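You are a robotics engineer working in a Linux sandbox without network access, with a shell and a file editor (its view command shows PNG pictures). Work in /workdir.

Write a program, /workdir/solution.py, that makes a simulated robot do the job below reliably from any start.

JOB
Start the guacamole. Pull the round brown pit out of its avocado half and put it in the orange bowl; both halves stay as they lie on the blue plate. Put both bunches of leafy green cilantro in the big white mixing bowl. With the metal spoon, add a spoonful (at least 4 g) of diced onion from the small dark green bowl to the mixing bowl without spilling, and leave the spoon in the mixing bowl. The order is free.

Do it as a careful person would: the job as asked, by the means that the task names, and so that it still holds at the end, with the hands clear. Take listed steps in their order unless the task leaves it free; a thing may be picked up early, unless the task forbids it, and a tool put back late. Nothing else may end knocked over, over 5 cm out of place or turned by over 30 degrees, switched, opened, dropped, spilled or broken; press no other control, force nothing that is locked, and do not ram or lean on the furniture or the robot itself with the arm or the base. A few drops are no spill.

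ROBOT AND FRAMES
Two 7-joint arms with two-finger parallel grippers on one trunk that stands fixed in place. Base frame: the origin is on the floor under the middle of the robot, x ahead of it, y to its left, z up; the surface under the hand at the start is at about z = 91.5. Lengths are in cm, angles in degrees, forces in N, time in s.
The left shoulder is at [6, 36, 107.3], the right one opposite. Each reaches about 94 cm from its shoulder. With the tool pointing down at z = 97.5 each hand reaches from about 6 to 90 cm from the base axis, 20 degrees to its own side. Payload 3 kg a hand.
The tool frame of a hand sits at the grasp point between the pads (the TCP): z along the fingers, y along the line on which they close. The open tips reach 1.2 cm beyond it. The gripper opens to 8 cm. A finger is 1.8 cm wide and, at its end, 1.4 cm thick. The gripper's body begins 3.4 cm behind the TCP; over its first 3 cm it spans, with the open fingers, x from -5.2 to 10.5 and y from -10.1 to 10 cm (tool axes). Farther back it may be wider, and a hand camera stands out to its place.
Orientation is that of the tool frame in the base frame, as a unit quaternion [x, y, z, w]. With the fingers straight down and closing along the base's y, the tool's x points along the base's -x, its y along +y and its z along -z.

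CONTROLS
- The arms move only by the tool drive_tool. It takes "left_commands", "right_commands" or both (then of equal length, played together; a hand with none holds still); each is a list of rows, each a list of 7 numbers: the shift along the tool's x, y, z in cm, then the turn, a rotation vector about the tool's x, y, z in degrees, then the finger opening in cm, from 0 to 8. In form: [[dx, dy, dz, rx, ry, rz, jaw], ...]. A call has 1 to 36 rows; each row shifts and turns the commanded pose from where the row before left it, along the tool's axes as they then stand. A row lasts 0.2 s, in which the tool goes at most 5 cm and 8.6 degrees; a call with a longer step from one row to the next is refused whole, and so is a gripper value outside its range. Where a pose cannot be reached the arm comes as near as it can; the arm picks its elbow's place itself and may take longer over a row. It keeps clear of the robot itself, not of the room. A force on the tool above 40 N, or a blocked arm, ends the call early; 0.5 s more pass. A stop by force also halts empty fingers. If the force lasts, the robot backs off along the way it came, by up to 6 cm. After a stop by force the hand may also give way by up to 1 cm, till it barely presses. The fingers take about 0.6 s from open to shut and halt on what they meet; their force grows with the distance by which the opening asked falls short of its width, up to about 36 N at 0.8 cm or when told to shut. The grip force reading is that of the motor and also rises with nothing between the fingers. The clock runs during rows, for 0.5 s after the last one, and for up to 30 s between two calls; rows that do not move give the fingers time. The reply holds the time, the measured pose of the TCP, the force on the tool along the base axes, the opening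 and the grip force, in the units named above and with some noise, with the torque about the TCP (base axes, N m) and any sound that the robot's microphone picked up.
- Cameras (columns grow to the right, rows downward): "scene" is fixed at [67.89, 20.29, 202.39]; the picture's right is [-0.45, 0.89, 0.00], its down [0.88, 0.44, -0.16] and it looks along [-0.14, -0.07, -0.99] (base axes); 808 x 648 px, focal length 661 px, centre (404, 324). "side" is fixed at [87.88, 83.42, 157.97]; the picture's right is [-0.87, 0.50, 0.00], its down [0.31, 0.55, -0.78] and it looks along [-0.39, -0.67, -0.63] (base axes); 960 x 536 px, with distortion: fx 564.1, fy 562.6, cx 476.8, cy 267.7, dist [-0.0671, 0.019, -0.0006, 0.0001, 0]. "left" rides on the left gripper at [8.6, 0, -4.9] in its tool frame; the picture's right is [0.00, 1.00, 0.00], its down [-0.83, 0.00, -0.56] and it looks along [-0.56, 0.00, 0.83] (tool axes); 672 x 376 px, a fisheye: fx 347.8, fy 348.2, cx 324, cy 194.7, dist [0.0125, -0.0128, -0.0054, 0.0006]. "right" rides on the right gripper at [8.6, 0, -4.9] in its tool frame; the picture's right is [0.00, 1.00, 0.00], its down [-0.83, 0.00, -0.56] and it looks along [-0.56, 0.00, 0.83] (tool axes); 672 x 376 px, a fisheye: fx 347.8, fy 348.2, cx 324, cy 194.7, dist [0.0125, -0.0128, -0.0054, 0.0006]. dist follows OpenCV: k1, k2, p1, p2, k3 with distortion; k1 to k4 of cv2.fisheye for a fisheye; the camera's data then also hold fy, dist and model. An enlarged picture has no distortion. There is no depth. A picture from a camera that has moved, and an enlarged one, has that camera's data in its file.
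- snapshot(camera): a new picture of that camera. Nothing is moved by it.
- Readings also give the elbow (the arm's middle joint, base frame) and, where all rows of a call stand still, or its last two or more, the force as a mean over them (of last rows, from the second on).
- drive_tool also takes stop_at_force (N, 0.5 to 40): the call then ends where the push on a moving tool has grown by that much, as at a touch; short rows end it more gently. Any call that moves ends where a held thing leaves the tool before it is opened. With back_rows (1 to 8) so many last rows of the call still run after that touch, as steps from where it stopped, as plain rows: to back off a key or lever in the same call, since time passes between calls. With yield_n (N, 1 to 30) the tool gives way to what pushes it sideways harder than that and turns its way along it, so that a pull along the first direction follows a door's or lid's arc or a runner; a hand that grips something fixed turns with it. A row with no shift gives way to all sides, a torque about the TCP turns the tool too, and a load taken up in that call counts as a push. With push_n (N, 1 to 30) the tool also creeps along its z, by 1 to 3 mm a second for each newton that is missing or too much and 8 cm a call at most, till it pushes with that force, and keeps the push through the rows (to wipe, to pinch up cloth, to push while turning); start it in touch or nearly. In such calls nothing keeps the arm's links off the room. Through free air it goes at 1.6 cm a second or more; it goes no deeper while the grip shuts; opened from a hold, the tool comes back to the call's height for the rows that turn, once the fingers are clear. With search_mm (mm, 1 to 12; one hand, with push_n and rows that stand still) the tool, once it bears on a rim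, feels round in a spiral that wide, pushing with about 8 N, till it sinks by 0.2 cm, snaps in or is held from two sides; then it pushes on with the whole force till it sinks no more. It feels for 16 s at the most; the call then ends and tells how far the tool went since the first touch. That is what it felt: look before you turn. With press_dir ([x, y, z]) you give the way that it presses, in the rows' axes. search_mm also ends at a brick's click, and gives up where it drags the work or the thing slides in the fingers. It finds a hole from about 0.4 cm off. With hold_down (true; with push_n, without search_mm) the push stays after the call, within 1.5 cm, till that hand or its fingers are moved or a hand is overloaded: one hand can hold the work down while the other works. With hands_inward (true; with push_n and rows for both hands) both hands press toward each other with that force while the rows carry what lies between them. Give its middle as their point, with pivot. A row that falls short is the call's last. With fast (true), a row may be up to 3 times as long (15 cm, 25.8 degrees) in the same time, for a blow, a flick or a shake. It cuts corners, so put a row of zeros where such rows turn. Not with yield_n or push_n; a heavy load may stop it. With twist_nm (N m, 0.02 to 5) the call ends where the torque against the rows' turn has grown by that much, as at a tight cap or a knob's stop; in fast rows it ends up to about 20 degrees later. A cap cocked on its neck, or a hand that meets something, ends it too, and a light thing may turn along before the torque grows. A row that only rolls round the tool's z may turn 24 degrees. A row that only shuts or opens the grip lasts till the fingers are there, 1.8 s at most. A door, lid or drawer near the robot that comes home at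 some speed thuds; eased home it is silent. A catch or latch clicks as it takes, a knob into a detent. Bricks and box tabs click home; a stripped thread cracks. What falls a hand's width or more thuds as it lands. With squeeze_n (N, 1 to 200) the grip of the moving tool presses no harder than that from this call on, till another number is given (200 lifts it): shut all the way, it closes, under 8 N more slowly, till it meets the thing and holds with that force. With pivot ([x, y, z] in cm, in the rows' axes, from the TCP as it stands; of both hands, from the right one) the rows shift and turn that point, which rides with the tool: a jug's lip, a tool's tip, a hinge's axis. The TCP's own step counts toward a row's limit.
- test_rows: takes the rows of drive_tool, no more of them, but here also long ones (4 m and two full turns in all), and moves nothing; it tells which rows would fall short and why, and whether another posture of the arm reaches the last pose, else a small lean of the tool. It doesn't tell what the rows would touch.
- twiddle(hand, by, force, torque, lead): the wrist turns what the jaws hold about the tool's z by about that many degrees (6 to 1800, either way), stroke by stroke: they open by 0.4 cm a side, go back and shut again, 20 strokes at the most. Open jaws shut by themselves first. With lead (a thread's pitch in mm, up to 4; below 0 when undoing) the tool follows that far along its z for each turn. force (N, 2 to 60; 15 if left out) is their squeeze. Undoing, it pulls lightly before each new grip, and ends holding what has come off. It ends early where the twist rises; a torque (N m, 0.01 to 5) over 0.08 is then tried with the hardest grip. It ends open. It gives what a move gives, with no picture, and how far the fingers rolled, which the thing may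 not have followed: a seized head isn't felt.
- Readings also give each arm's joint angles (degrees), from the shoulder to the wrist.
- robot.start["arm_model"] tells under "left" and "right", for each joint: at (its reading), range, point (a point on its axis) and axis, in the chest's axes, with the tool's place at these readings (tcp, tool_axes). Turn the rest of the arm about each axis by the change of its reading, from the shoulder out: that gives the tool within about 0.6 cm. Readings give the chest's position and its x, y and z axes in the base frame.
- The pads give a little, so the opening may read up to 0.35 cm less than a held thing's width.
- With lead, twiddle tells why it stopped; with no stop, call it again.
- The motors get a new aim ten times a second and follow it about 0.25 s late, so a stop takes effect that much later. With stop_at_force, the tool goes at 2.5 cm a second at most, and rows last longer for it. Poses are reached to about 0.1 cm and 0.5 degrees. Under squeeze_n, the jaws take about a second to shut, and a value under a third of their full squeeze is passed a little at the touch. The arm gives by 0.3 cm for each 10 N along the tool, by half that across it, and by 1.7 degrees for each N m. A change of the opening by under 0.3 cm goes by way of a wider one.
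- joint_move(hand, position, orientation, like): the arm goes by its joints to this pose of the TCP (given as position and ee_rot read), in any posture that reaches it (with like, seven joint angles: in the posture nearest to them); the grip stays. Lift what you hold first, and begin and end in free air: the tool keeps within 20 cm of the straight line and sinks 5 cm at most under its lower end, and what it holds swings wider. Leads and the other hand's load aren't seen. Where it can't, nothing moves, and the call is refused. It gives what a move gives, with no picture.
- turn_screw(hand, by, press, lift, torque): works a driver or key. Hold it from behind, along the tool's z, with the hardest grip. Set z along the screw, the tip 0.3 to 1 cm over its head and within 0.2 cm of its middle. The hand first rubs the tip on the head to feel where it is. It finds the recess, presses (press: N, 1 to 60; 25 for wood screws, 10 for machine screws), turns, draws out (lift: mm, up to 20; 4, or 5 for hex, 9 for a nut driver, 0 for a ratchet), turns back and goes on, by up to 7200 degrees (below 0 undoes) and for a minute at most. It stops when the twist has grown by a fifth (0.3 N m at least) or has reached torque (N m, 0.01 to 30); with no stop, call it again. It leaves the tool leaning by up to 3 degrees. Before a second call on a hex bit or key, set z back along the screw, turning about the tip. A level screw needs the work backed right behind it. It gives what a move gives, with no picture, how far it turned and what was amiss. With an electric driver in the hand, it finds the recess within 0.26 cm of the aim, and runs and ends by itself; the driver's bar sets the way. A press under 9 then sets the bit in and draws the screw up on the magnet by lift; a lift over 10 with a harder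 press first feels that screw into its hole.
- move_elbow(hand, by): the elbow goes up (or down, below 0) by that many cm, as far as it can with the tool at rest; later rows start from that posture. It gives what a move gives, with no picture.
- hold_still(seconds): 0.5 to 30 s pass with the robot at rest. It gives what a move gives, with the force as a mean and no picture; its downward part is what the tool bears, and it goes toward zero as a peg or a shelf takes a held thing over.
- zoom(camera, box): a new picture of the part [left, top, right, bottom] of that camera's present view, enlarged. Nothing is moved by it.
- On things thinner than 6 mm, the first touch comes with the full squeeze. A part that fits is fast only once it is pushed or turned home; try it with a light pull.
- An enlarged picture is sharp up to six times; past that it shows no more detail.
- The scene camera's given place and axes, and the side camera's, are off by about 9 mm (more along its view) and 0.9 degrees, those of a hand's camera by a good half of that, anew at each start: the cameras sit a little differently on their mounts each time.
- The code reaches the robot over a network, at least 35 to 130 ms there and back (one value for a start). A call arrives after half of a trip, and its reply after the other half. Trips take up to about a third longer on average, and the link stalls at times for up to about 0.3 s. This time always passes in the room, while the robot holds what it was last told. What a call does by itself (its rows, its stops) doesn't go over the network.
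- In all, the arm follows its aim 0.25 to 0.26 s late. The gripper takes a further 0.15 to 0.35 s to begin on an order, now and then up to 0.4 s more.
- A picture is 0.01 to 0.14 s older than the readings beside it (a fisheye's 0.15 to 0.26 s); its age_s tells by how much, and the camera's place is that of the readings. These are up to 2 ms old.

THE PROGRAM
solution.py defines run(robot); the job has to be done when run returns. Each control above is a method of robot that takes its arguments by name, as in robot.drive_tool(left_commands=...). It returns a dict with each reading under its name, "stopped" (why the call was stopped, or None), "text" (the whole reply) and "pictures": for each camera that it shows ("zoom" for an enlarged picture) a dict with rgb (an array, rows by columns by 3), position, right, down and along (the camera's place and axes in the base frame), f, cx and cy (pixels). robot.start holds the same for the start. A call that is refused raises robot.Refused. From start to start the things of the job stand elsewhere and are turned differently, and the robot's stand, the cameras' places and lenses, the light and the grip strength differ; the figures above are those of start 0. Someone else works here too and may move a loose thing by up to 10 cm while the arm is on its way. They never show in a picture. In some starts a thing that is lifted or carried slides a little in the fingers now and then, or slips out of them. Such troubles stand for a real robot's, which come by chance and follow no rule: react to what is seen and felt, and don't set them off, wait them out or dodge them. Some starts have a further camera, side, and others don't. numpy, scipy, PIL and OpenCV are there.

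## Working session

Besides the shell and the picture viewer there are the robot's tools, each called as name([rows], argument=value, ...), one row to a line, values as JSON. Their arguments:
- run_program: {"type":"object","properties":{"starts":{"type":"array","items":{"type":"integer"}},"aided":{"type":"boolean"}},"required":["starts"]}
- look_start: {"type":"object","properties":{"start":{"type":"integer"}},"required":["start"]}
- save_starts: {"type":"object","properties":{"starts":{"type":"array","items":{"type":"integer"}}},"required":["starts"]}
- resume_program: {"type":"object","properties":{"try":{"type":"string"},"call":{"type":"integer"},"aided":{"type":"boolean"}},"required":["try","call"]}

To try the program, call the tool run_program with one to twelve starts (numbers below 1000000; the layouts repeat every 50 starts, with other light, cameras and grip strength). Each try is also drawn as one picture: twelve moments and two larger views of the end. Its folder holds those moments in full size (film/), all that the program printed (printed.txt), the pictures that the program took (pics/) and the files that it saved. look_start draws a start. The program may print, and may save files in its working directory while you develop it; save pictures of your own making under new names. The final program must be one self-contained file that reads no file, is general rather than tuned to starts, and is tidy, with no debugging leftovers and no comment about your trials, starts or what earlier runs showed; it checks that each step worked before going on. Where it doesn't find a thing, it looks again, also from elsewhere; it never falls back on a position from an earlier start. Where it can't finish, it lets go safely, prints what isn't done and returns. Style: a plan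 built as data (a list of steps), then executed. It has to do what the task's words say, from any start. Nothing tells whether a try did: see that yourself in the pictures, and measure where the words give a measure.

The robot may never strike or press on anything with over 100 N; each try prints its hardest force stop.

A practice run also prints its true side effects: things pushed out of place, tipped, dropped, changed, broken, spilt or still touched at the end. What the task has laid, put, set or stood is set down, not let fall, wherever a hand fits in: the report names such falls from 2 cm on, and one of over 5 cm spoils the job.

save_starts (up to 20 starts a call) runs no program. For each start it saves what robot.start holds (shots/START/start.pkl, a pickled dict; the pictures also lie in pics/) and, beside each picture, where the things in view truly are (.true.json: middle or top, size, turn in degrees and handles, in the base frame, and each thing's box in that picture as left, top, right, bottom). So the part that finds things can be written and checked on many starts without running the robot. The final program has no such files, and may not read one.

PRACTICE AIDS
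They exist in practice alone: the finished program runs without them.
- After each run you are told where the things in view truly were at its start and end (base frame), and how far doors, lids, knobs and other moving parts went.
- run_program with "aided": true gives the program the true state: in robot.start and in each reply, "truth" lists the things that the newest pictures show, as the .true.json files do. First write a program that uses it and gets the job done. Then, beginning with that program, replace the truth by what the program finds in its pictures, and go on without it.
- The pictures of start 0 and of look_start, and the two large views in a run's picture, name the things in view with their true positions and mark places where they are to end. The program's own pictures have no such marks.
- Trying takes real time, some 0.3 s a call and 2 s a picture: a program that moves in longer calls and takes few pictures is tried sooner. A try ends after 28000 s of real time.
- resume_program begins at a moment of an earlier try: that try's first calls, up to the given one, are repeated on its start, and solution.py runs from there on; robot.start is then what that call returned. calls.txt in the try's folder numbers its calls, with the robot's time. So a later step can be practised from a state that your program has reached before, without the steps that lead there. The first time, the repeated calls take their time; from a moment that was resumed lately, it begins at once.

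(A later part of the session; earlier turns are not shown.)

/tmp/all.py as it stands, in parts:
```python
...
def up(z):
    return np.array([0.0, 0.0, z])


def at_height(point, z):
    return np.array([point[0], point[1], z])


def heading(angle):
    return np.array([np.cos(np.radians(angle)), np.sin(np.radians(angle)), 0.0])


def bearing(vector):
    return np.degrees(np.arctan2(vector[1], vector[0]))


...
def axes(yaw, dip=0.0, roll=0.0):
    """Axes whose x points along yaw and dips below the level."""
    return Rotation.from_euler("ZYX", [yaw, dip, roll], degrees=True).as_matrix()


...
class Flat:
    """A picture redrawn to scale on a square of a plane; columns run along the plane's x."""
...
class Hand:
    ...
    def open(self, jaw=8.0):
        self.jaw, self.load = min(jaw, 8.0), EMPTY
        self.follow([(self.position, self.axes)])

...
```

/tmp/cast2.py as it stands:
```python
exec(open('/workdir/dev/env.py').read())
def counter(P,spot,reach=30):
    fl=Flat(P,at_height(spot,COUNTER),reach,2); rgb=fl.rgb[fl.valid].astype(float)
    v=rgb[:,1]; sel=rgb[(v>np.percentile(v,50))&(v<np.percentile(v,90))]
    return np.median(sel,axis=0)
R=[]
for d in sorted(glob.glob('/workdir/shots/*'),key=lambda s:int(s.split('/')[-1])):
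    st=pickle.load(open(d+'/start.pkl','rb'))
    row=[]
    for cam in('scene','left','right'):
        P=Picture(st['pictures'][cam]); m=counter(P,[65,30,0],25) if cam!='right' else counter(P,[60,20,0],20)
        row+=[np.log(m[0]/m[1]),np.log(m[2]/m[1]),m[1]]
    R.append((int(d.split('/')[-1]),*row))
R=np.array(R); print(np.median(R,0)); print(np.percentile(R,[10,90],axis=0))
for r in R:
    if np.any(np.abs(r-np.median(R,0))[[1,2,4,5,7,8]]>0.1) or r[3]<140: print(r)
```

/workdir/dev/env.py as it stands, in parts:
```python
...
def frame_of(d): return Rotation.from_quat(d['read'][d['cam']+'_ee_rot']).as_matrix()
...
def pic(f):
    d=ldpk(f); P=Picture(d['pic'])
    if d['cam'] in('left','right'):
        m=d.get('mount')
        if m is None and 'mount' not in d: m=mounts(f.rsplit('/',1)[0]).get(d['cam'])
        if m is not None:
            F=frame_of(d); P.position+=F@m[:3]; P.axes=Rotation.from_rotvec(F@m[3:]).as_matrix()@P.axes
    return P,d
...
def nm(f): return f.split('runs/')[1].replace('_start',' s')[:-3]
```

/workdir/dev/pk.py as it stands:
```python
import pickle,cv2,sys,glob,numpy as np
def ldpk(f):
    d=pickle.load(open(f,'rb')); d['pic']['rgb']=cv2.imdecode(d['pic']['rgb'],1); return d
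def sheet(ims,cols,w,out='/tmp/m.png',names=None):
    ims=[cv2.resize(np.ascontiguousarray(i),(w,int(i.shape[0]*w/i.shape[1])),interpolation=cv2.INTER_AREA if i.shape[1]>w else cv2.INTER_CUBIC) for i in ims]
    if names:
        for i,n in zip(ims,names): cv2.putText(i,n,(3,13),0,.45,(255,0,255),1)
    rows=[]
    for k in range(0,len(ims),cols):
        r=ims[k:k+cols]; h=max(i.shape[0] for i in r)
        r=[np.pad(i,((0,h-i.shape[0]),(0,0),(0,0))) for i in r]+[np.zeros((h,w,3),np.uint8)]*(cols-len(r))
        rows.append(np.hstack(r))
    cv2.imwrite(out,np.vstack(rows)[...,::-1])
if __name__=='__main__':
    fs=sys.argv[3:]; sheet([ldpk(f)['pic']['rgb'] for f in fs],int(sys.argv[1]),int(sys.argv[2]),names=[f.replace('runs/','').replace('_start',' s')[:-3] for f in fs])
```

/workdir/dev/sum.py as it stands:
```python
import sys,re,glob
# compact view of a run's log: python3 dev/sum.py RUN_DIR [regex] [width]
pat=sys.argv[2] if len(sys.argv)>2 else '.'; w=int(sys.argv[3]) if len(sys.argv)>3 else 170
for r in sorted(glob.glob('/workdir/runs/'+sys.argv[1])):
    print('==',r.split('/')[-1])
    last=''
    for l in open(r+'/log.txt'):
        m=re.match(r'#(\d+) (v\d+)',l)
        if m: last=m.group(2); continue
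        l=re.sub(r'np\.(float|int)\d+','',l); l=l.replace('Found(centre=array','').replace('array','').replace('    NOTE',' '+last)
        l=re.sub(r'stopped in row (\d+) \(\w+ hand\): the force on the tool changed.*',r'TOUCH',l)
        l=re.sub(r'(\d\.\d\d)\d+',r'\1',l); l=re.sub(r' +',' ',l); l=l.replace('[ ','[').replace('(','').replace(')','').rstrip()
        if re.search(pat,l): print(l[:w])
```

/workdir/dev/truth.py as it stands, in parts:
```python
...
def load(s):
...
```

```bash
cd /workdir; python3 /tmp/cast2.py; cat shots/900/pics/000_scene.true.json | head -c 900
```

```text
[904.5    0.07  -0.23 195.75   0.08  -0.27 167.     0.08  -0.28 173.5 ]
[[ 10.9    0.03  -0.29 170.9    0.05  -0.33 133.6    0.04  -0.33 150.5 ]
 [948.1    0.11  -0.17 220.3    0.12  -0.22 195.     0.13  -0.21 205.  ]]
[  5.     0.1   -0.24 122.     0.19  -0.46 103.     0.2   -0.47  83.  ]
[ 13.     0.2   -0.33 147.     0.26  -0.56 110.     0.32  -0.58 113.  ]
[ 23.     0.07  -0.25 213.     0.06  -0.28 195.    -0.11  -0.18 203.  ]
[ 29.     0.03  -0.15 237.     0.    -0.17 216.     0.02  -0.19 211.  ]
[ 37.     0.07  -0.22 209.     0.09  -0.29 145.     0.17  -0.38 159.  ]
[ 45.    -0.02  -0.09 174.     0.05  -0.2  172.     0.01  -0.19 170.  ]
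[ 46.     0.04  -0.15 185.     0.01  -0.16 167.     0.03  -0.23 157.  ]
[905.     0.07  -0.17 174.     0.15  -0.42  91.     0.14  -0.41  80.  ]
[908.     0.18  -0.31 211.     0.11  -0.31 183.     0.08  -0.29 173.  ]
[923.     0.08  -0.35 225.     0.1   -0.32 139.     0.11  -0.29 183.  ]
[955.     0.17  -0.38 108.     0.16  -0.41 106.     0.15  -0.43  97.  ]
[956.     0.05  -0.13 204.     0.06  -0.21 161.     0.01  -0.18 166.  ]
[957.     0.05  -0.18 191.     0.05  -0.19 144.    -0.01  -0.16 173.  ]
{"time_s": 0.0, "things": [{"name": "avocado pit", "centre": [77.0, 40.2, 95.3], "size": [3.5, 3.5, 3.8], "yaw": 180.0, "tilt": 0, "foot_top_z": [93.4, 97.2], "box": [403, 196, 422, 215]}, {"name": "serving bowl", "centre": [53.5, 45.7, 94.3], "size": [14.0, 13.6, 5.6], "yaw": 121.0, "tilt": 0, "foot_top_z": [91.5, 97.1], "box": [243, 214, 325, 288]}, {"name": "cilantro bunch", "centre": [69.8, -21.5, 96.7], "size": [20.8, 7.4, 6.3], "yaw": -180.0, "tilt": 0, "foot_top_z": [93.5, 99.8], "box": [593, 451, 696, 575]}, {"name": "mixing bowl", "centre": [77.0, 19.5, 96.3], "size": [22.0, 22.0, 9.6], "yaw": -180.0, "tilt": 0, "foot_top_z": [91.5, 101.1], "box": [423, 212, 560, 338]}, {"name": "cilantro bunch", "centre": [69.1, -27.1, 97.3], "size": [20.2, 5.6, 7.5], "yaw": 180.0, "tilt": 0, "foot_top_z": [93.5, 101.0], "box": [607, 481, 724, 609]}, {"name": "spoon", "centre": [42.7, 15.9, 92.
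```

```bash
cd /workdir; ls -d runs/02[4-9]* runs/03[01]* | tr '\n' ' '; ls runs/032_start25 | grep -v pk; for r in 024 029 030 031; do python3 dev/sum.py "${r}_start*" 'grip<take_bunch|left the tool' 120 | sed -E 's/\[-?[0-9]+( +-?[0-9]+){6}\]//; s/<take_bunch//; s/ F \[.*\]//' | awk '/^==/{printf "\n%s ",$2; next} {printf "| %s ", substr($0, index($0,"["))}' | cut -c1-260; done
```

```text
runs/024_start11 runs/024_start12 runs/024_start14 runs/024_start15 runs/024_start16 runs/024_start17 runs/024_start18 runs/024_start19 runs/024_start21 runs/024_start5 runs/024_start8 runs/024_start9 runs/025_start14 runs/026_start14 runs/027_start14 runs/028_start14 runs/029_start14 runs/030_start9 runs/031_start11 runs/031_start12 runs/031_start13 runs/031_start16 runs/031_start17 runs/031_start19 runs/031_start8 runs/031_start9 calls.txt
film
film.png
log.txt
pics
printed.txt
solution.py

024_start11 | [68.77 -28.97 97.64] w 4.9  | [68.77 -28.97 97.64] w 4.9  | [68.83 -37.21 97.52] w 4.98  | [68.83 -37.22 97.53] w 4.97  
024_start12 | [68.81 -28.69 97.46] w 4.94  | [68.81 -28.69 97.46] w 4.94  | [68.79 -37.36 97.41] w 5.02  | [68.79 -37.35 97.41] w 5.01  
024_start14 | [63.74 -24.22 97.6 ] w 4.96  | [63.74 -24.22 97.6 ] w 4.96  | [63.82 -32.53 97.62] w 5.91  | [63.81 -32.53 97.62] w 5.81  | [63.81 -32.53 97.62] w 5.81  
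024_start15 | [68.68 -24.23 97.52] w 5.01  | [68.68 -24.23 97.52] w 5.01  | [68.89 -32.59 97.59] w 5.9  | [68.89 -32.59 97.58] w 5.83  
024_start16 | [63.67 -23.98 97.57] w 4.97  | [63.68 -23.98 97.57] w 4.97  | [63.69 -24.08 104.06] w 4.57  stopped in row 8 rig 
024_start17 | [68.98 -18.94 97.53] w 4.89  | [68.98 -18.94 97.53] w 4.89  | [68.77 -27.6 97.56] w 5.8  | [68.77 -27.6 97.56] w 5.84  
024_start18 | [69.23 -19. 97.6 ] w 4.89  | [69.23 -19. 97.6 ] w 4.89  | [69.16 -27.52 97.5 ] w 4.95  | [69.16 -27.51 97.49] w 4.87  
024_start19 | [68.69 -19.12 97.46] w 4.89  | [68.69 -19.12 97.46] w 4.89  | [68.57 -27.47 97.45] w 5.96  | [68.57 -27.48 97.45] w 5.96  | [72.83 -7.16 109.47] w 4.67  stopped i | [71.86 -9.04 97.6 ] w 5.97  | [71.87 -9.05 97.59] w 5.75  | [71.88 -8.99 97.58] w
024_start21 | [68.72 -29.1 97.45] w 4.95  | [68.72 -29.1 97.45] w 4.89  | [68.76 -37.52 97.52] w 4.98  | [68.76 -37.52 97.52] w 4.85  | [68.76 -37.52 97.52] w 4.85  
024_start5 | [31.82 -65.53 97.63] w 4.98  | [31.82 -65.53 97.63] w 4.98  | [25.73 -71.3 97.59] w 6.07  | [25.73 -71.3 97.59] w 5.96  | [25.73 -71.3 97.59] w 5.96  
024_start8 
024_start9 | [68.83 -19.01 97.5 ] w 4.9  | [68.82 -19.02 97.49] w 4.86  | [68.85 -27.2 97.39] w 5.05  | [68.85 -27.2 97.39] w 4.97  

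029_start14 

030_start9 

031_start11 | [68.89 -28.99 97.13] w 4.96  | [68.89 -28.99 97.12] w 4.96  | [69.06 -28.27 97.25] w 5.02  | [69.06 -28.27 97.25] w 4.91  | [69.06 -28.27 97.25] w 4.91  
031_start12 | [68.84 -28.81 97.19] w 4.95  | [68.85 -28.82 97.19] w 4.95  | [69.28 -27.81 97.15] w 4.96  | [69.28 -27.81 97.15] w 4.96  | [69.03 -27.76 96.95] w 5.02  | [69.02 -27.76 96.95] w 4.92  | [68.9 -27.68 96.93] w 4.99  | [68.9 -27.69 96.93] w 4.99  | 
031_start13 | [28.21 -62.35 97.18] w 5.01  | [28.22 -62.35 97.18] w 4.92  | [28.44 -61.96 96.6 ] w 4.88  | [28.44 -61.96 96.6 ] w 4.88  | [28.77 -61.98 96.98] w 4.92  | [28.77 -61.98 96.98] w 4.83  | [28.85 -61.64 97. ] w 4.93  | [28.85 -61.64 97. ] w 4.9  | [
031_start16 | [63.97 -24.03 97.37] w 4.77  | [63.96 -24.04 97.37] w 4.79  | [64.32 -23.33 97.19] w 4.91  | [64.32 -23.34 97.19] w 4.89  | [64.32 -22.95 97.17] w 4.9  | [64.32 -22.95 97.17] w 4.9  | [64.34 -22.9 97.1 ] w 4.86  | [64.34 -22.9 97.1 ] w 4.86  | [6
031_start17 | [68.67 -19.12 97.53] w 4.92  | [68.67 -19.12 97.53] w 4.92  | [68.98 -18.24 97.09] w 4.96  | [68.98 -18.24 97.09] w 4.96  | [68.83 -17.91 97.08] w 4.97  | [68.83 -17.91 97.08] w 4.97  | [68.99 -17.91 97.14] w 5.01  | [69. -17.91 97.14] w 4.95  | 
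031_start19 | [68.6 -18.88 97.72] w 4.77  | [68.6 -18.88 97.72] w 4.76  | [68.82 -18.4 97.28] w 4.98  | [68.82 -18.4 97.28] w 4.94  | [68.75 -17.97 97.07] w 4.9  | [68.75 -17.98 97.08] w 4.9  | [69.17 -17.81 97.78] w 4.89  | [69.17 -17.81 97.78] w 4.89  | [68.
031_start8 | [63.87 -24.03 97.06] w 4.9  | [63.87 -24.03 97.06] w 4.9  | [64.04 -23.6 97.24] w 5.01  | [64.05 -23.6 97.24] w 4.99  | [63.76 -23.3 97.15] w 5.03  | [63.76 -23.3 97.15] w 4.97  | [63.59 -22.99 96.87] w 4.9  | [63.59 -22.99 96.87] w 4.87  | [63.6 
031_start9 | [69.04 -19.25 97.3 ] w 4.94  | [69.04 -19.25 97.3 ] w 4.9  | [68.77 -18.78 97.35] w 4.93  | [68.77 -18.78 97.35] w 4.93  | [68.85 -18.53 97.58] w 5.01  | [68.85 -18.53 97.58] w 4.92  | [68.87 -18.4 97.54] w 4.96  | [68.87 -18.4 97.54] w 4.93  | [6
```

```bash
cd /workdir; for s in 25 27 33; do python3 dev/sum.py "032_start$s" . 200 | tail -n 9 | sed -E 's/\[-?[0-9]+( +-?[0-9]+){6}\]//' | cut -c1-170; done; python3 dev/pk.py 3 430 $(for s in 25 27 33; do ls runs/032_start$s/v*.pk | sort -V | tail -3; done)
```

```text
#171 377.9 travel<put_bunch [71.96 15.36 109.37] w 5.53 F [-0.3, 0.0, -0.3] 
#172 382.3 move<lower<put_bunch [71.88 15.32 101.39] w 5.51 F [0.0, 0.6, 0.1]  TOUCH
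#173 383.5 open<put_bunch [71.91 15.32 101.46] w 6.99 F [0.5, 0.5, -0.7] 
#174 386.1 move<put_bunch [70.12 14.01 108.96] w 6.99 F [-0.3, -0.3, -0.6] 
#175 386.8 move<rise<travel<approach<bunches_are_in_bowl [70.13 14.01 109.59] w 6.99 F [0.2, 0.9, -0.6] 
#176 389.2 travel<approach<bunches_are_in_bowl [66.03 15.07 114.59] w 6.99 F [0.0, -0.3, 0.3] 
 v44 mixing bowl [72.34, 19.34, 91.5 ], yaw=0.0 [0.54]
 v44 leaf area 237.45 []
#178 397.0 travel<park [35.28 -48.01 126.63] w 6.99 F [1.0, 1.0, -1.2]  ['heard', 'thud']
 v33 mixing bowl [71.73, 15.13, 91.5 ], yaw=0.0 [0.40]
#127 275.8 travel<put_bunch [71.67 11.14 109.55] w 5.21 F [0.2, 0.1, -0.5] 
#128 279.8 move<lower<put_bunch [71.74 11.16 102.63] w 5.22 F [-0.2, -0.7, 0.0]  TOUCH
#129 285.4 open<put_bunch [71.74 11.17 102.62] w 6.76 F [-0.6, -0.3, 0.0] 
#130 287.9 move<put_bunch [70.55 10.23 110.52] w 6.76 F [0.9, 0.2, -0.9] 
#131 290.5 travel<approach<bunches_are_in_bowl [65.47 11.07 114.48] w 6.73 F [-0.3, 0.3, 0.2] 
 v34 mixing bowl [72.22, 14.15, 91.5 ], yaw=0.0 [0.66]
 v34 leaf area 143.65 []
#133 298.3 travel<park [34.66 -47.96 126. ] w 6.73 F [-0.3, 0.2, -0.1] 
 v61 mixing bowl [76.61, 14.53, 91.5 ], yaw=0.0 [0.47]
#256 611.1 travel<put_bunch [76.56 10.47 109.58] w 5.57 F [-0.8, -0.4, 0.5] 
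#257 615.6 move<lower<put_bunch [76.54 10.55 101.53] w 5.54 F [0.8, -0.7, 0.4]  TOUCH
#258 616.8 open<put_bunch [76.54 10.56 101.56] w 6.99 F [-0.5, 0.5, 0.4] 
#259 619.4 move<put_bunch [74.61 9.15 108.97] w 6.99 F [0.2, 0.1, -0.4] 
#260 621.4 travel<approach<bunches_are_in_bowl [70.2 10.84 114.47] w 6.99 F [-0.8, -0.2, -1.3] 
 v62 mixing bowl [77.18, 14.17, 91.5 ], yaw=0.0 [0.51]
 v62 leaf area 238.70 []
#262 629.2 travel<park [34.97 -47.91 126.42] w 6.99 F [0.2, -0.2, -0.4]  ['heard', 'thud, thud']
```

View /tmp/m.png

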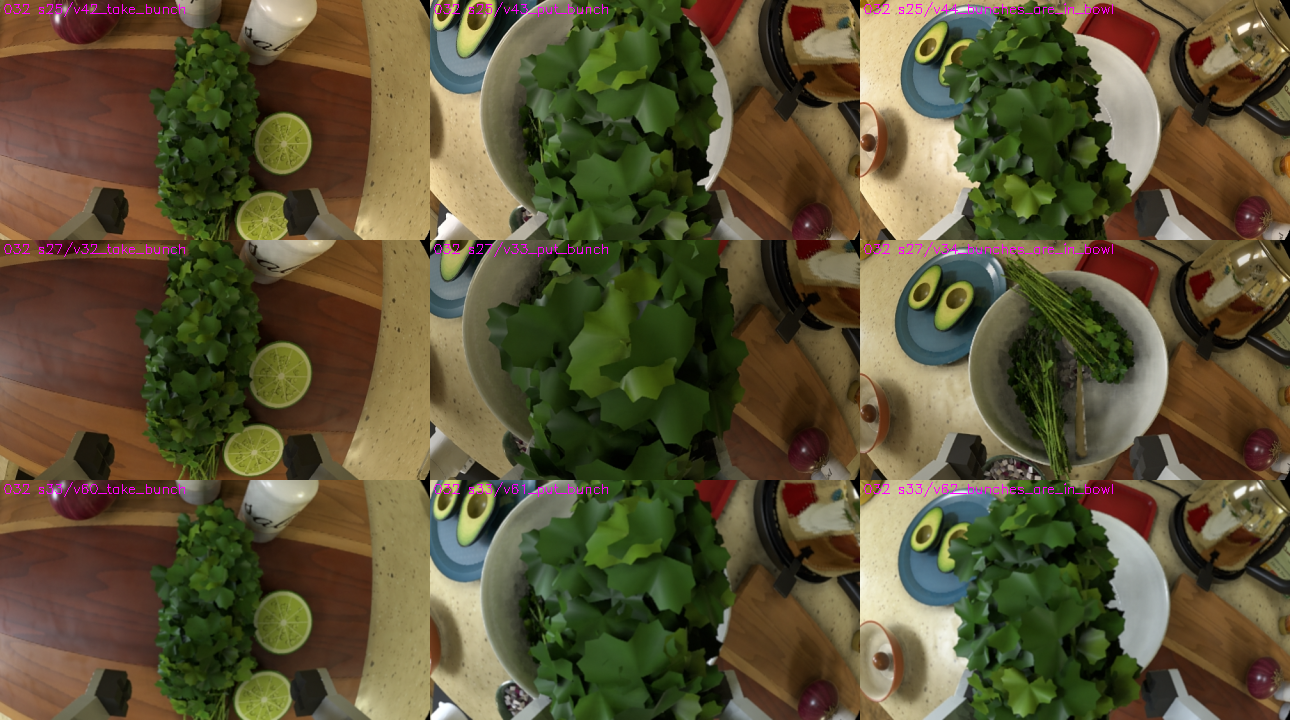

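```bash
cd /workdir; python3 - <<'E'
import json
for t in json.load(open('shots/900/pics/000_scene.true.json'))['things']:
    if any(k in t['name'] for k in('lime','cilantro','board','shaker','red onion')): print(t)
E
for s in 25 26 27 28 29 30 31 32 33; do echo "== $s"; python3 dev/sum.py "032_start$s" 'straddle|grip<take_bunch|left the tool' 150 | grep -v '^==' | sed -E 's/<take_bunch//; s/, dtype=float32//; s/move<lower<straddle/low/' | awk '!/move<straddle/' | awk '{ if ($0 ~ /\] w/) { split(substr($0,index($0,"[")+1),a," "); if (a[2]+0 > -30.5 + ('$s'==25?5:0) + ('$s'==29?-4:0)) print } }' | cut -c1-120| head -16; done
```

```text
{'name': 'cilantro bunch', 'centre': [69.8, -21.5, 96.7], 'size': [20.8, 7.4, 6.3], 'yaw': -180.0, 'tilt': 0, 'foot_top_z': [93.5, 99.8], 'box': [593, 451, 696, 575]}
{'name': 'cilantro bunch', 'centre': [69.1, -27.1, 97.3], 'size': [20.2, 5.6, 7.5], 'yaw': 180.0, 'tilt': 0, 'foot_top_z': [93.5, 101.0], 'box': [607, 481, 724, 609]}
{'name': 'lime half', 'centre': [65.4, -32.8, 94.8], 'size': [5.1, 5.1, 2.7], 'yaw': -140.0, 'tilt': 0, 'foot_top_z': [93.5, 96.2], 'box': [655, 576, 694, 616]}
{'name': 'cutting board', 'centre': [72.4, -19.0, 92.5], 'size': [37.7, 51.5, 2.0], 'yaw': -179.0, 'tilt': 0, 'foot_top_z': [91.5, 93.5], 'box': [424, 299, 808, 648]}
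{'name': 'lime half', 'centre': [71.8, -33.4, 94.8], 'size': [5.1, 5.1, 2.7], 'yaw': -180.0, 'tilt': 0, 'foot_top_z': [93.5, 96.2], 'box': [690, 549, 729, 589]}
{'name': 'red onion', 'centre': [82.5, -14.7, 96.8], 'size': [7.5, 7.5, 6.5], 'yaw': -160.0, 'tilt': 0, 'foot_top_z': [93.5, 100.0], 'box': [638, 394, 691, 444]}
== 25
#117 241.4 low [63.02 -19.46 97.9 ] w 7.98 F [-0.1, 0.1, -0.3] [9 8 1 135 -50 4 -126] TOUCH
#118 242.7 low [63.01 -19.53 97.81] w 7.98 F [-0.1, -0.2, 0.1] [9 8 1 135 -51 4 -125] TOUCH
#120 246.4 grip [62.98 -19.5 98.17] w 4.64 F [0.8, 0.6, 2.1] [9 8 1 135 -51 4 -126]
#121 248.1 grip [62.97 -19.5 98.16] w 4.55 F [-0.3, -0.7, 2.2] [9 8 1 135 -51 4 -125]
#122 249.8 move [62.91 -19.52 102.21] w 2.8 F [-0.8, -0.3, 1.2] [6 2 7 136 -34 8 -140] stopped in row 6 right hand: the 
#138 295.9 low [63.44 -19.36 97.83] w 7.96 F [0.1, 0.5, -0.4] [31 9 -20 134 -48 5 -121] TOUCH
#139 297.3 low [63.45 -19.36 97.73] w 7.96 F [-0.5, 0.0, 0.3] [32 9 -20 134 -48 6 -121] TOUCH
#141 300.4 grip [63.46 -19.38 98.02] w 5.05 F [0.6, 0.4, 0.2] [31 8 -19 134 -47 6 -122]
#142 301.2 grip [63.46 -19.38 98.01] w 4.97 F [-1.0, -0.3, -0.3] [31 8 -19 134 -47 6 -122]
== 26
#208 511.6 low [68.45 -24.59 97.51] w 8.02 F [0.0, 0.1, 0.3] [6 14 1 130 -30 2 -150]
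#209 513.1 low [68.53 -24.64 97.16] w 8.02 F [0.7, 0.9, 0.3] [6 14 0 129 -30 1 -150] TOUCH
#211 516.6 grip [68.55 -24.62 97.5 ] w 4.92 F [0.4, -0.8, 0.1] [5 14 1 129 -30 2 -150]
#212 517.4 grip [68.55 -24.62 97.5 ] w 4.9 F [-0.1, 0.1, 0.1] [5 14 1 129 -30 2 -150]
== 27
#96 198.3 low [63.35 -24.4 97.38] w 7.99 F [0.8, -0.5, 0.6] [15 6 -4 136 -6 13 -169]
#97 199.8 low [63.35 -24.4 97.13] w 7.99 F [0.4, -0.2, 0.5] [15 7 -4 136 -6 13 -169] TOUCH
#99 203.5 grip [63.37 -24.37 97.49] w 4.89 F [-0.3, -0.1, -0.7] [16 6 -5 135 -8 14 -168]
#100 204.3 grip [63.37 -24.37 97.49] w 4.83 F [0.3, 0.5, 0.6] [16 6 -5 135 -8 14 -168]
== 28
#119 261.1 low [68.33 -24.23 97.66] w 7.99 F [0.6, 0.3, 0.8] [7 14 0 128 -37 4 -140] TOUCH
#120 262.6 low [68.35 -24.2 97.51] w 7.99 F [0.6, -0.2, -0.4] [7 14 0 128 -38 4 -139] TOUCH
#122 266.1 grip [68.27 -24.25 97.82] w 4.81 F [-0.3, -0.6, 0.3] [6 13 1 129 -37 4 -140]
#123 267.0 grip [68.27 -24.26 97.81] w 4.74 F [0.3, 0.3, -0.2] [6 13 1 129 -36 4 -140]
== 29
#121 267.6 low [68.25 -29.86 97.52] w 8.02 F [0.8, -0.3, 0.3] [6 12 0 130 1 9 -181] TOUCH
#122 269.0 low [68.2 -29.86 97.45] w 8.02 F [-0.7, 0.6, 0.5] [6 12 0 130 2 9 -182] TOUCH
#124 272.8 grip [68.2 -29.81 97.78] w 4.87 F [-0.7, -0.2, 0.3] [6 12 0 130 0 10 -180]
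#125 274.1 grip [68.21 -29.81 97.77] w 4.78 F [-0.1, 0.3, 0.2] [6 12 0 130 0 10 -180]
== 30
#109 232.6 low [68.71 -24.65 97.37] w 7.98 F [-0.2, 0.1, -0.1] [10 14 -3 130 -23 1 -156]
#110 234.0 low [68.67 -24.55 97.08] w 7.98 F [-0.3, 0.0, 0.2] [11 15 -4 130 -23 0 -155] TOUCH
#112 237.7 grip [68.67 -24.58 97.42] w 5.01 F [-0.6, -0.2, -0.1] [10 14 -3 130 -23 1 -156]
#113 238.4 grip [68.67 -24.58 97.42] w 4.93 F [-0.2, 0.0, 0.7] [10 14 -3 130 -23 1 -156]
== 31
#116 249.5 low [68.28 -24.46 97.59] w 7.98 F [0.1, 0.3, -0.1] [7 14 0 130 -27 2 -152]
#117 250.9 low [68.36 -24.49 97.39] w 7.98 F [0.6, 0.8, -0.1] [7 14 0 130 -27 2 -152] TOUCH
#119 254.3 grip [68.29 -24.49 97.71] w 4.96 F [-0.6, 0.1, -0.1] [7 14 0 130 -27 2 -152]
#120 255.1 grip [68.3 -24.5 97.7] w 4.86 F [-0.9, -1.5, -0.3] [7 14 0 130 -27 2 -152]
== 32
#127 278.1 low [63.75 -24.62 100.74] w 7.99 F [0.6, -0.6, 0.5] [12 3 -1 134 -6 18 -169] TOUCH
#128 281.1 low [63.8 -24.58 97.26] w 7.99 F [0.3, 0.3, 0.3] [12 7 -2 135 -8 13 -168]
#129 282.8 low [63.74 -24.68 96.82] w 7.99 F [0.0, 0.0, 0.1] [12 8 -2 135 -8 13 -168] TOUCH
#131 286.7 grip [63.74 -24.68 97.05] w 5.05 F [-0.7, -0.4, 0.4] [12 7 -1 135 -7 13 -169]
#132 287.5 grip [63.75 -24.68 97.05] w 4.97 F [0.1, -0.4, 0.1] [12 7 -1 135 -7 13 -169]
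== 33
#182 413.8 low [67.95 -24.59 97.97] w 8.01 F [-0.5, -0.3, 0.5] [8 13 -1 131 -26 2 -153] TOUCH
#183 415.3 low [67.93 -24.6 97.79] w 8.01 F [-0.7, 0.1, 0.0] [8 13 -1 131 -26 1 -152] TOUCH
#185 419.2 grip [67.89 -24.54 98.21] w 4.54 F [0.6, 0.9, 2.5] [7 12 0 131 -26 2 -153]
#186 420.0 grip [67.89 -24.54 98.2 ] w 4.5 F [0.6, 0.0, 2.5] [7 12 0 131 -26 2 -153]
#187 421.8 move [67.91 -24.59 102.18] w 3.26 F [-0.2, -1.1, 0.2] [1 8 8 131 -18 7 -161] stopped in row 6 right hand: the
#203 469.7 low [68.56 -24.17 97.88] w 8.0 F [-0.1, 0.9, 0.0] [33 14 -24 129 -24 4 -143] TOUCH
#204 471.2 low [68.57 -24.14 97.67] w 8.0 F [0.2, -0.1, 1.0] [33 15 -24 129 -24 4 -143] TOUCH
#206 474.9 grip [68.52 -24.14 98.09] w 4.77 F [0.1, 0.0, -0.2] [32 14 -24 129 -24 4 -143]
#207 476.5 grip [68.52 -24.14 98.11] w 4.68 F [-0.4, 0.4, 0.8] [32 14 -24 129 -24 4 -143]
#208 477.7 move [68.48 -24.17 99.11] w 3.92 F [-0.1, -1.1, 0.9] [33 13 -25 129 -25 5 -143] stopped in row 4 right hand: 
#224 525.8 low [71.32 -23.67 97.91] w 7.96 F [0.5, -1.2, -0.8] [52 23 -40 124 17 6 -174] TOUCH
#225 527.1 low [71.3 -23.64 97.89] w 7.96 F [-0.1, -0.9, 1.3] [51 22 -39 124 17 6 -175] TOUCH
#227 531.0 grip [71.29 -23.62 98.18] w 4.84 F [0.7, -0.2, 0.0] [51 22 -39 124 17 6 -174]
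#228 531.7 grip [71.29 -23.63 98.18] w 4.83 F [-0.6, 0.0, 0.0] [51 22 -39 124 17 6 -174]
```

```bash
cd /workdir; for s in 26 32 33; do python3 dev/sum.py "032_start$s" ' (spoon|grip|room|onion area) |grip<|open<|lower<lower_onto|lower<put_back' 170 | sed -E 's/\[-?[0-9]+( +-?[0-9]+){6}\]//; s/ F \[[^]]*\]//; s/Seat//; s/, dtype=float32//' | grep -v -e take_pit -e put_pit -e bunch | awk '{k=$3 $4 $5; if (k!=p) print; p=k}' | cut -c1-135; done
```

```text
 v01 spoon [45. , 14.93, 91.5 ], yaw=118.11 [0.75]
 v14 spoon [46.61, 15.76, 91.5 ], yaw=117.47 [0.67]
 v15 spoon [46.64, 15.7 , 91.5 ], yaw=117.29 [0.64]
 v15 room [-5.2, -5.2, 4.24, 2.91] []
#51 106.5 move<lower<lower_onto_spoon<turn_spoon_round<take_spoon [46.37 16.49 93.65] w 2.99 
#52 107.8 grip<turn_spoon_round<take_spoon [46.36 16.48 93.65] w 0.55 
#57 121.8 open<turn_spoon_round<take_spoon [47.04 15. 93.65] w 2.96 
 v16 spoon [46.72, 15.16, 91.5 ], yaw=309.95 [0.47]
 v17 spoon [47.04, 15.2 , 91.5 ], yaw=308.96 [0.43]
#66 146.0 move<lower<lower_onto_spoon<take_spoon [45.25 17.45 93.16] w 2.96 
#67 147.3 grip<take_spoon [45.25 17.46 93.14] w 0.22 
#69 149.3 open<grip<take_spoon [45.25 17.46 93.14] w 3.0 
#71 152.5 open<free_hand [45.25 17.47 93.14] w 4.52 
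 v18 spoon [45.76, 15.29, 91.5 ], yaw=324.23 [0.58]
 v20 spoon [47.45, 16.12, 91.5 ], yaw=324.55 [0.56]
 v21 spoon [47.58, 16.03, 91.5 ], yaw=324.40 [0.55]
 v21 room [4.31, 4.09, -2.55, -4.05] []
#83 183.6 move<lower<lower_onto_spoon<take_spoon [45.16 17.73 93.08] w 3.03 
#84 185.1 grip<take_spoon [45.15 17.73 93.08] w 0.85 
 v22 grip None [[-1.53, 2.87, 0.17, 13.12], 0.26]
#90 201.9 move<lower<put_back<measure_seat<take_spoon [45.17 17.73 93.78] w 0.2  TOUCH
#91 203.3 open<put_back<measure_seat<take_spoon [45.17 17.73 93.78] w 1.79 
#93 206.7 open<free_hand [45.17 17.72 93.79] w 3.3 
 v23 spoon [45.04, 14.23, 91.5 ], yaw=303.41 [0.70]
 v25 spoon [46.66, 15.21, 91.5 ], yaw=303.13 [0.51]
 v26 spoon [46.66, 15.09, 91.5 ], yaw=302.79 [0.54]
 v26 room [4.49, 3.32, -5.02, -5.2] []
#106 248.1 move<lower<lower_onto_spoon<take_spoon [45. 17.88 93.12] w 2.98 
#107 249.3 grip<take_spoon [45. 17.88 93.14] w 0.86 
 v27 grip None [[-1.78, -5.97, 0.17, -3.24], 0.24]
#115 277.4 move<lower<put_back<measure_seat<take_spoon [45.03 17.87 93.85] w 0.18  TOUCH
#116 278.6 open<put_back<measure_seat<take_spoon [45.02 17.88 93.85] w 1.92 
#118 282.0 open<free_hand [45.03 17.88 93.85] w 3.39 
 v28 spoon [46.06, 15.19, 91.5 ], yaw=320.72 [0.63]
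 v30 spoon [47.69, 16.16, 91.5 ], yaw=319.22 [0.51]
 v31 spoon [47.59, 16.17, 91.5 ], yaw=321.25 [0.49]
 v31 room [3.82, 3.45, -2.70, -4.20] []
#130 313.0 move<lower<lower_onto_spoon<take_spoon [45.32 17.82 93.1 ] w 3.02 
#131 314.3 grip<take_spoon [45.32 17.82 93.12] w 0.85 
 v32 grip None [[-2.48, -1.23, 0.15, 11.3 ], 0.25]
#137 331.9 move<lower<put_back<measure_seat<take_spoon [45.42 17.81 93.78] w 0.22  TOUCH
#138 333.1 open<put_back<measure_seat<take_spoon [45.53 17.83 93.79] w 1.81 
#140 336.2 open<free_hand [45.52 17.83 93.79] w 3.3 
 v33 spoon [46.03, 14.64, 91.5 ], yaw=305.86 [0.67]
 v35 spoon [47.57, 15.58, 91.5 ], yaw=304.83 [0.56]
 v36 spoon [47.56, 15.51, 91.5 ], yaw=305.08 [0.55]
 v36 room [3.92, 2.77, -4.63, -5.2] []
#153 378.3 move<lower<lower_onto_spoon<take_spoon [45.89 18. 93.12] w 3.0 
#154 379.5 grip<take_spoon [45.91 18. 93.11] w 0.86 
 v37 grip slide=-0.19, sag=-1.97, across=-0.05, roll=-2.30 [[-0.2 , -1.97, -0.05, -2.31], 0.72]
 v38 grip slide=-0.24, sag=-1.16, across=-0.05, roll=-2.21 [[-0.25, -1.17, -0.06, -2.21], 0.74]
 v42 onion area 18.46 []
 v43 grip slide=-0.31, sag=-2.74, across=-0.02, roll=1.05 [[-0.32, -2.75, -0.03, 1.05], 0.70]
#181 449.1 open<leave_spoon [72.88 11.11 99.42] w 2.19 
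 v01 spoon [39.58, 17.83, 91.5 ], yaw=71.19 [0.68]
 v14 spoon [40.04, 16.78, 91.5 ], yaw=70.63 [0.70]
 v15 spoon [40. , 16.77, 91.5 ], yaw=70.53 [0.71]
 v15 room [1.57, 2.65, 1.29, 2.32] []
#49 100.1 move<lower<lower_onto_spoon<take_spoon [39.06 14.04 93.05] w 3.0 
#50 101.3 grip<take_spoon [39.06 14.04 93.04] w 0.0 
#52 103.5 open<grip<take_spoon [39.06 14.04 93.05] w 3.01 
#54 106.7 open<free_hand [39.06 14.04 93.05] w 4.49 
 v16 spoon [42.67, 13.9 , 91.5 ], yaw=64.20 [0.69]
 v18 spoon [42.95, 12.78, 91.5 ], yaw=63.29 [0.64]
 v19 spoon [42.96, 12.8 , 91.5 ], yaw=63.49 [0.65]
 v19 room [3.52, 5.02, -4.73, -3.73] []
#66 138.5 move<lower<lower_onto_spoon<take_spoon [41.76 10.15 93.09] w 2.99 
#67 139.7 grip<take_spoon [41.78 10.15 93.08] w 0.83 
 v20 grip slide=-0.11, sag=-1.37, across=-0.04, roll=10.49 [[-0.12, -1.37, -0.05, 10.5 ], 0.65]
#73 156.3 move<lower<put_back<grip_rolled_spoon<take_spoon [41.77 10.15 93.18] w 0.83 
#74 157.6 open<put_back<grip_rolled_spoon<take_spoon [41.81 10.25 93.17] w 1.82 
#76 160.4 grip<grip_rolled_spoon<take_spoon [41.84 9.98 93.55] w 0.82 
 v21 grip slide=0.13, sag=4.20, across=0.01, roll=4.45 [[0.13, 4.21, 0.01, 4.45], 0.72]
 v25 onion area 14.68 []
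 v26 grip slide=0.14, sag=3.73, across=0.04, roll=3.52 [[0.15, 3.73, 0.05, 3.52], 0.70]
#100 220.6 open<leave_spoon [67.84 11.08 100.11] w 2.24 
 v01 spoon [45.29, 12.18, 91.5 ], yaw=271.29 [0.58]
 v14 spoon [47.36, 13.38, 91.5 ], yaw=274.49 [0.43]
 v15 spoon [47.44, 12.9 , 91.5 ], yaw=270.66 [0.43]
 v15 room [-1.96, -0.53, 0.51, 1.98] []
#52 107.9 move<lower<lower_onto_spoon<turn_spoon_round<take_spoon [47.5 12.14 93.72] w 2.99 
#53 109.3 grip<turn_spoon_round<take_spoon [47.5 12.14 93.74] w 0.54 
#58 122.9 open<turn_spoon_round<take_spoon [47.48 13.71 93.76] w 3.04 
 v16 spoon [47.6 , 12.34, 91.5 ], yaw=89.58 [0.51]
#64 135.2 move<lower<lower_onto_spoon<take_spoon [47.63 9.31 93.08] w 3.04 
#65 136.4 grip<take_spoon [47.63 9.31 93.08] w 0.85 
 v17 grip slide=0.01, sag=1.21, across=0.10, roll=-9.60 [[0.01, 1.21, 0.1 , -9.6 ], 0.66]
#71 152.6 move<lower<put_back<grip_rolled_spoon<take_spoon [47.61 9.2 93.14] w 0.82  TOUCH
#72 153.8 open<put_back<grip_rolled_spoon<take_spoon [47.61 9.21 93.14] w 1.81 
#74 156.4 grip<grip_rolled_spoon<take_spoon [47.49 9.28 93.44] w 0.82 
 v18 grip slide=-0.20, sag=-0.51, across=0.01, roll=20.11 [[-0.21, -0.51, 0.02, 20.12], 0.70]
#81 174.7 move<lower<put_back<add_onion [47.46 9.24 93.55] w 0.82  TOUCH
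#82 175.9 open<put_back<add_onion [47.46 9.24 93.55] w 1.78 
#84 179.2 open<free_hand [47.46 9.24 93.55] w 3.29 
 v19 spoon [44.99, 10.82, 91.5 ], yaw=94.10 [0.68]
 v21 spoon [46.78, 12.14, 91.5 ], yaw=93.95 [0.57]
 v22 spoon [46.89, 12.13, 91.5 ], yaw=94.45 [0.56]
 v22 room [0.62, 2.06, -1.66, -0.30] []
#96 210.9 move<lower<lower_onto_spoon<take_spoon [47.13 9.05 93.08] w 3.0 
#97 212.3 grip<take_spoon [47.13 9.05 93.09] w 0.82 
 v23 grip slide=0.20, sag=1.30, across=0.09, roll=-9.05 [[0.2 , 1.31, 0.09, -9.06], 0.58]
#103 228.8 move<lower<put_back<grip_rolled_spoon<take_spoon [47.21 9.11 93.11] w 0.82 
#104 230.0 open<put_back<grip_rolled_spoon<take_spoon [47.21 9.12 93.11] w 1.83 
#106 232.8 grip<grip_rolled_spoon<take_spoon [47.09 9.04 93.36] w 0.84 
#107 233.6 grip<grip_rolled_spoon<take_spoon [47.09 9.05 93.36] w 0.84 
 v24 grip slide=0.13, sag=1.06, across=-0.01, roll=-9.30 [[0.13, 1.07, -0.02, -9.31], 0.73]
#113 251.2 move<lower<put_back<add_onion [47.14 9.07 93.33] w 0.84  TOUCH
#114 252.4 open<put_back<add_onion [47.14 9.07 93.33] w 1.85 
#116 255.7 open<free_hand [47.14 9.07 93.33] w 3.32 
 v25 spoon [45.02, 10.97, 91.5 ], yaw=93.99 [0.78]
 v27 spoon [46.9 , 12.14, 91.5 ], yaw=94.39 [0.67]
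 v28 spoon [46.89, 12.21, 91.5 ], yaw=94.39 [0.69]
 v28 room [0.57, 2.01, -1.62, -0.26] []
#128 287.7 move<lower<lower_onto_spoon<take_spoon [47.18 9.17 93.23] w 3.03 
#129 288.9 grip<take_spoon [47.17 9.16 93.16] w 0.87 
 v29 grip slide=0.05, sag=-0.01, across=0.04, roll=0.40 [[0.05, -0.01, 0.05, 0.4 ], 0.75]
 v30 grip slide=0.08, sag=-0.16, across=0.04, roll=0.60 [[0.09, -0.16, 0.05, 0.61], 0.75]
 v34 onion area 12.57 []
 v35 grip slide=0.05, sag=0.49, across=0.03, roll=0.78 [[0.06, 0.5 , 0.04, 0.78], 0.75]
#155 351.6 open<leave_spoon [72.62 10.84 99.88] w 2.19 
#189 425.0 open<free_hand [67.91 -24.53 102.01] w 1.48 
#210 481.0 open<free_hand [68.44 -24.13 99.05] w 1.82 
```

```bash
cd /workdir; cat > /tmp/sp.py <<'E'
exec(open('/workdir/dev/env.py').read())
ims=[];names=[]
for s,vs,c in(('26',(15,17,21,26,31,36),(47,16,92.5)),('33',(15,16,22,28),(47,12.5,92.5)),('32',(15,19),(41.5,15,92.5))):
    for v in vs:
        f=glob.glob(f'/workdir/runs/032_start{s}/v{v}_*.pk')[0]; P,d=pic(f)
        F=frame_of(d); yaw=bearing(F[:,1])+90
        pos=np.array(d['read']['left_position']); c=pos-up(12)+3*heading(yaw)
        fl=Flat(P,at_height(c,92.5),11,20,axes(yaw)); ims.append(fl.rgb[150:290][::-1]); names.append(nm(f))
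sheet(ims,3,430,names=names)
E
python3 /tmp/sp.py; cp /tmp/m.png /tmp/m1.png; python3 dev/pk.py 3 430 runs/032_start26/v{22,27,32}_*.pk runs/032_start33/v{17,18,24}_*.pk; python3 -c "
import cv2,numpy as np
cv2.imwrite('/tmp/m.png',np.vstack([cv2.imread('/tmp/m1.png'),cv2.imread('/tmp/m.png')]))"; python3 dev/sum.py 032_start26 . 170 | sed -n '/^#52 /,/^#57 /p;/^#84 /,/^#90 /p' | sed -E 's/\[-?[0-9]+( +-?[0-9]+){6}\]//'
```

```text
#52 107.8 grip<turn_spoon_round<take_spoon [46.36 16.48 93.65] w 0.55 F [0.3, -0.3, -0.8] 
#53 108.6 grip<turn_spoon_round<take_spoon [46.36 16.48 93.65] w 0.55 F [-0.5, 0.3, -0.6] 
#54 110.2 move<rise<travel<turn_spoon_round<take_spoon [46.22 16.32 101.07] w 0.55 F [-0.6, -0.5, -0.3] 
#55 117.0 travel<turn_spoon_round<take_spoon [47.07 15.1 96.62] w 0.56 F [0.0, 0.0, -0.9] 
#56 120.5 move<lower<turn_spoon_round<take_spoon [47.04 15. 93.65] w 0.59 F [0.0, 0.1, -1.0]  TOUCH
#57 121.8 open<turn_spoon_round<take_spoon [47.04 15. 93.65] w 2.96 F [-0.4, 0.5, 0.4] 
#84 185.1 grip<take_spoon [45.15 17.73 93.08] w 0.85 F [-1.3, -0.8, 0.1] 
#85 185.9 grip<take_spoon [45.15 17.73 93.08] w 0.85 F [1.0, -0.1, 0.4] 
#86 188.1 move<rise<travel<approach<hold_spoon_over<measure_seat<take_spoon [45.17 17.82 105.37] w 0.2 F [-0.3, -0.3, -1.3] 
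#87 191.8 travel<approach<hold_spoon_over<measure_seat<take_spoon [67.77 7.51 105.74] w 0.2 F [0.2, -0.2, -0.7] 
 v22 mixing bowl [76.87, 14.07, 91.5 ], yaw=0.0 [0.77]
 v22 grip None [[-1.53, 2.87, 0.17, 13.12], 0.26]
#89 197.9 travel<put_back<measure_seat<take_spoon [45.14 17.71 98.98] w 0.2 F [0.5, -0.1, -0.3] 
#90 201.9 move<lower<put_back<measure_seat<take_spoon [45.17 17.73 93.78] w 0.2 F [-0.6, -0.5, 1.4]  TOUCH
```

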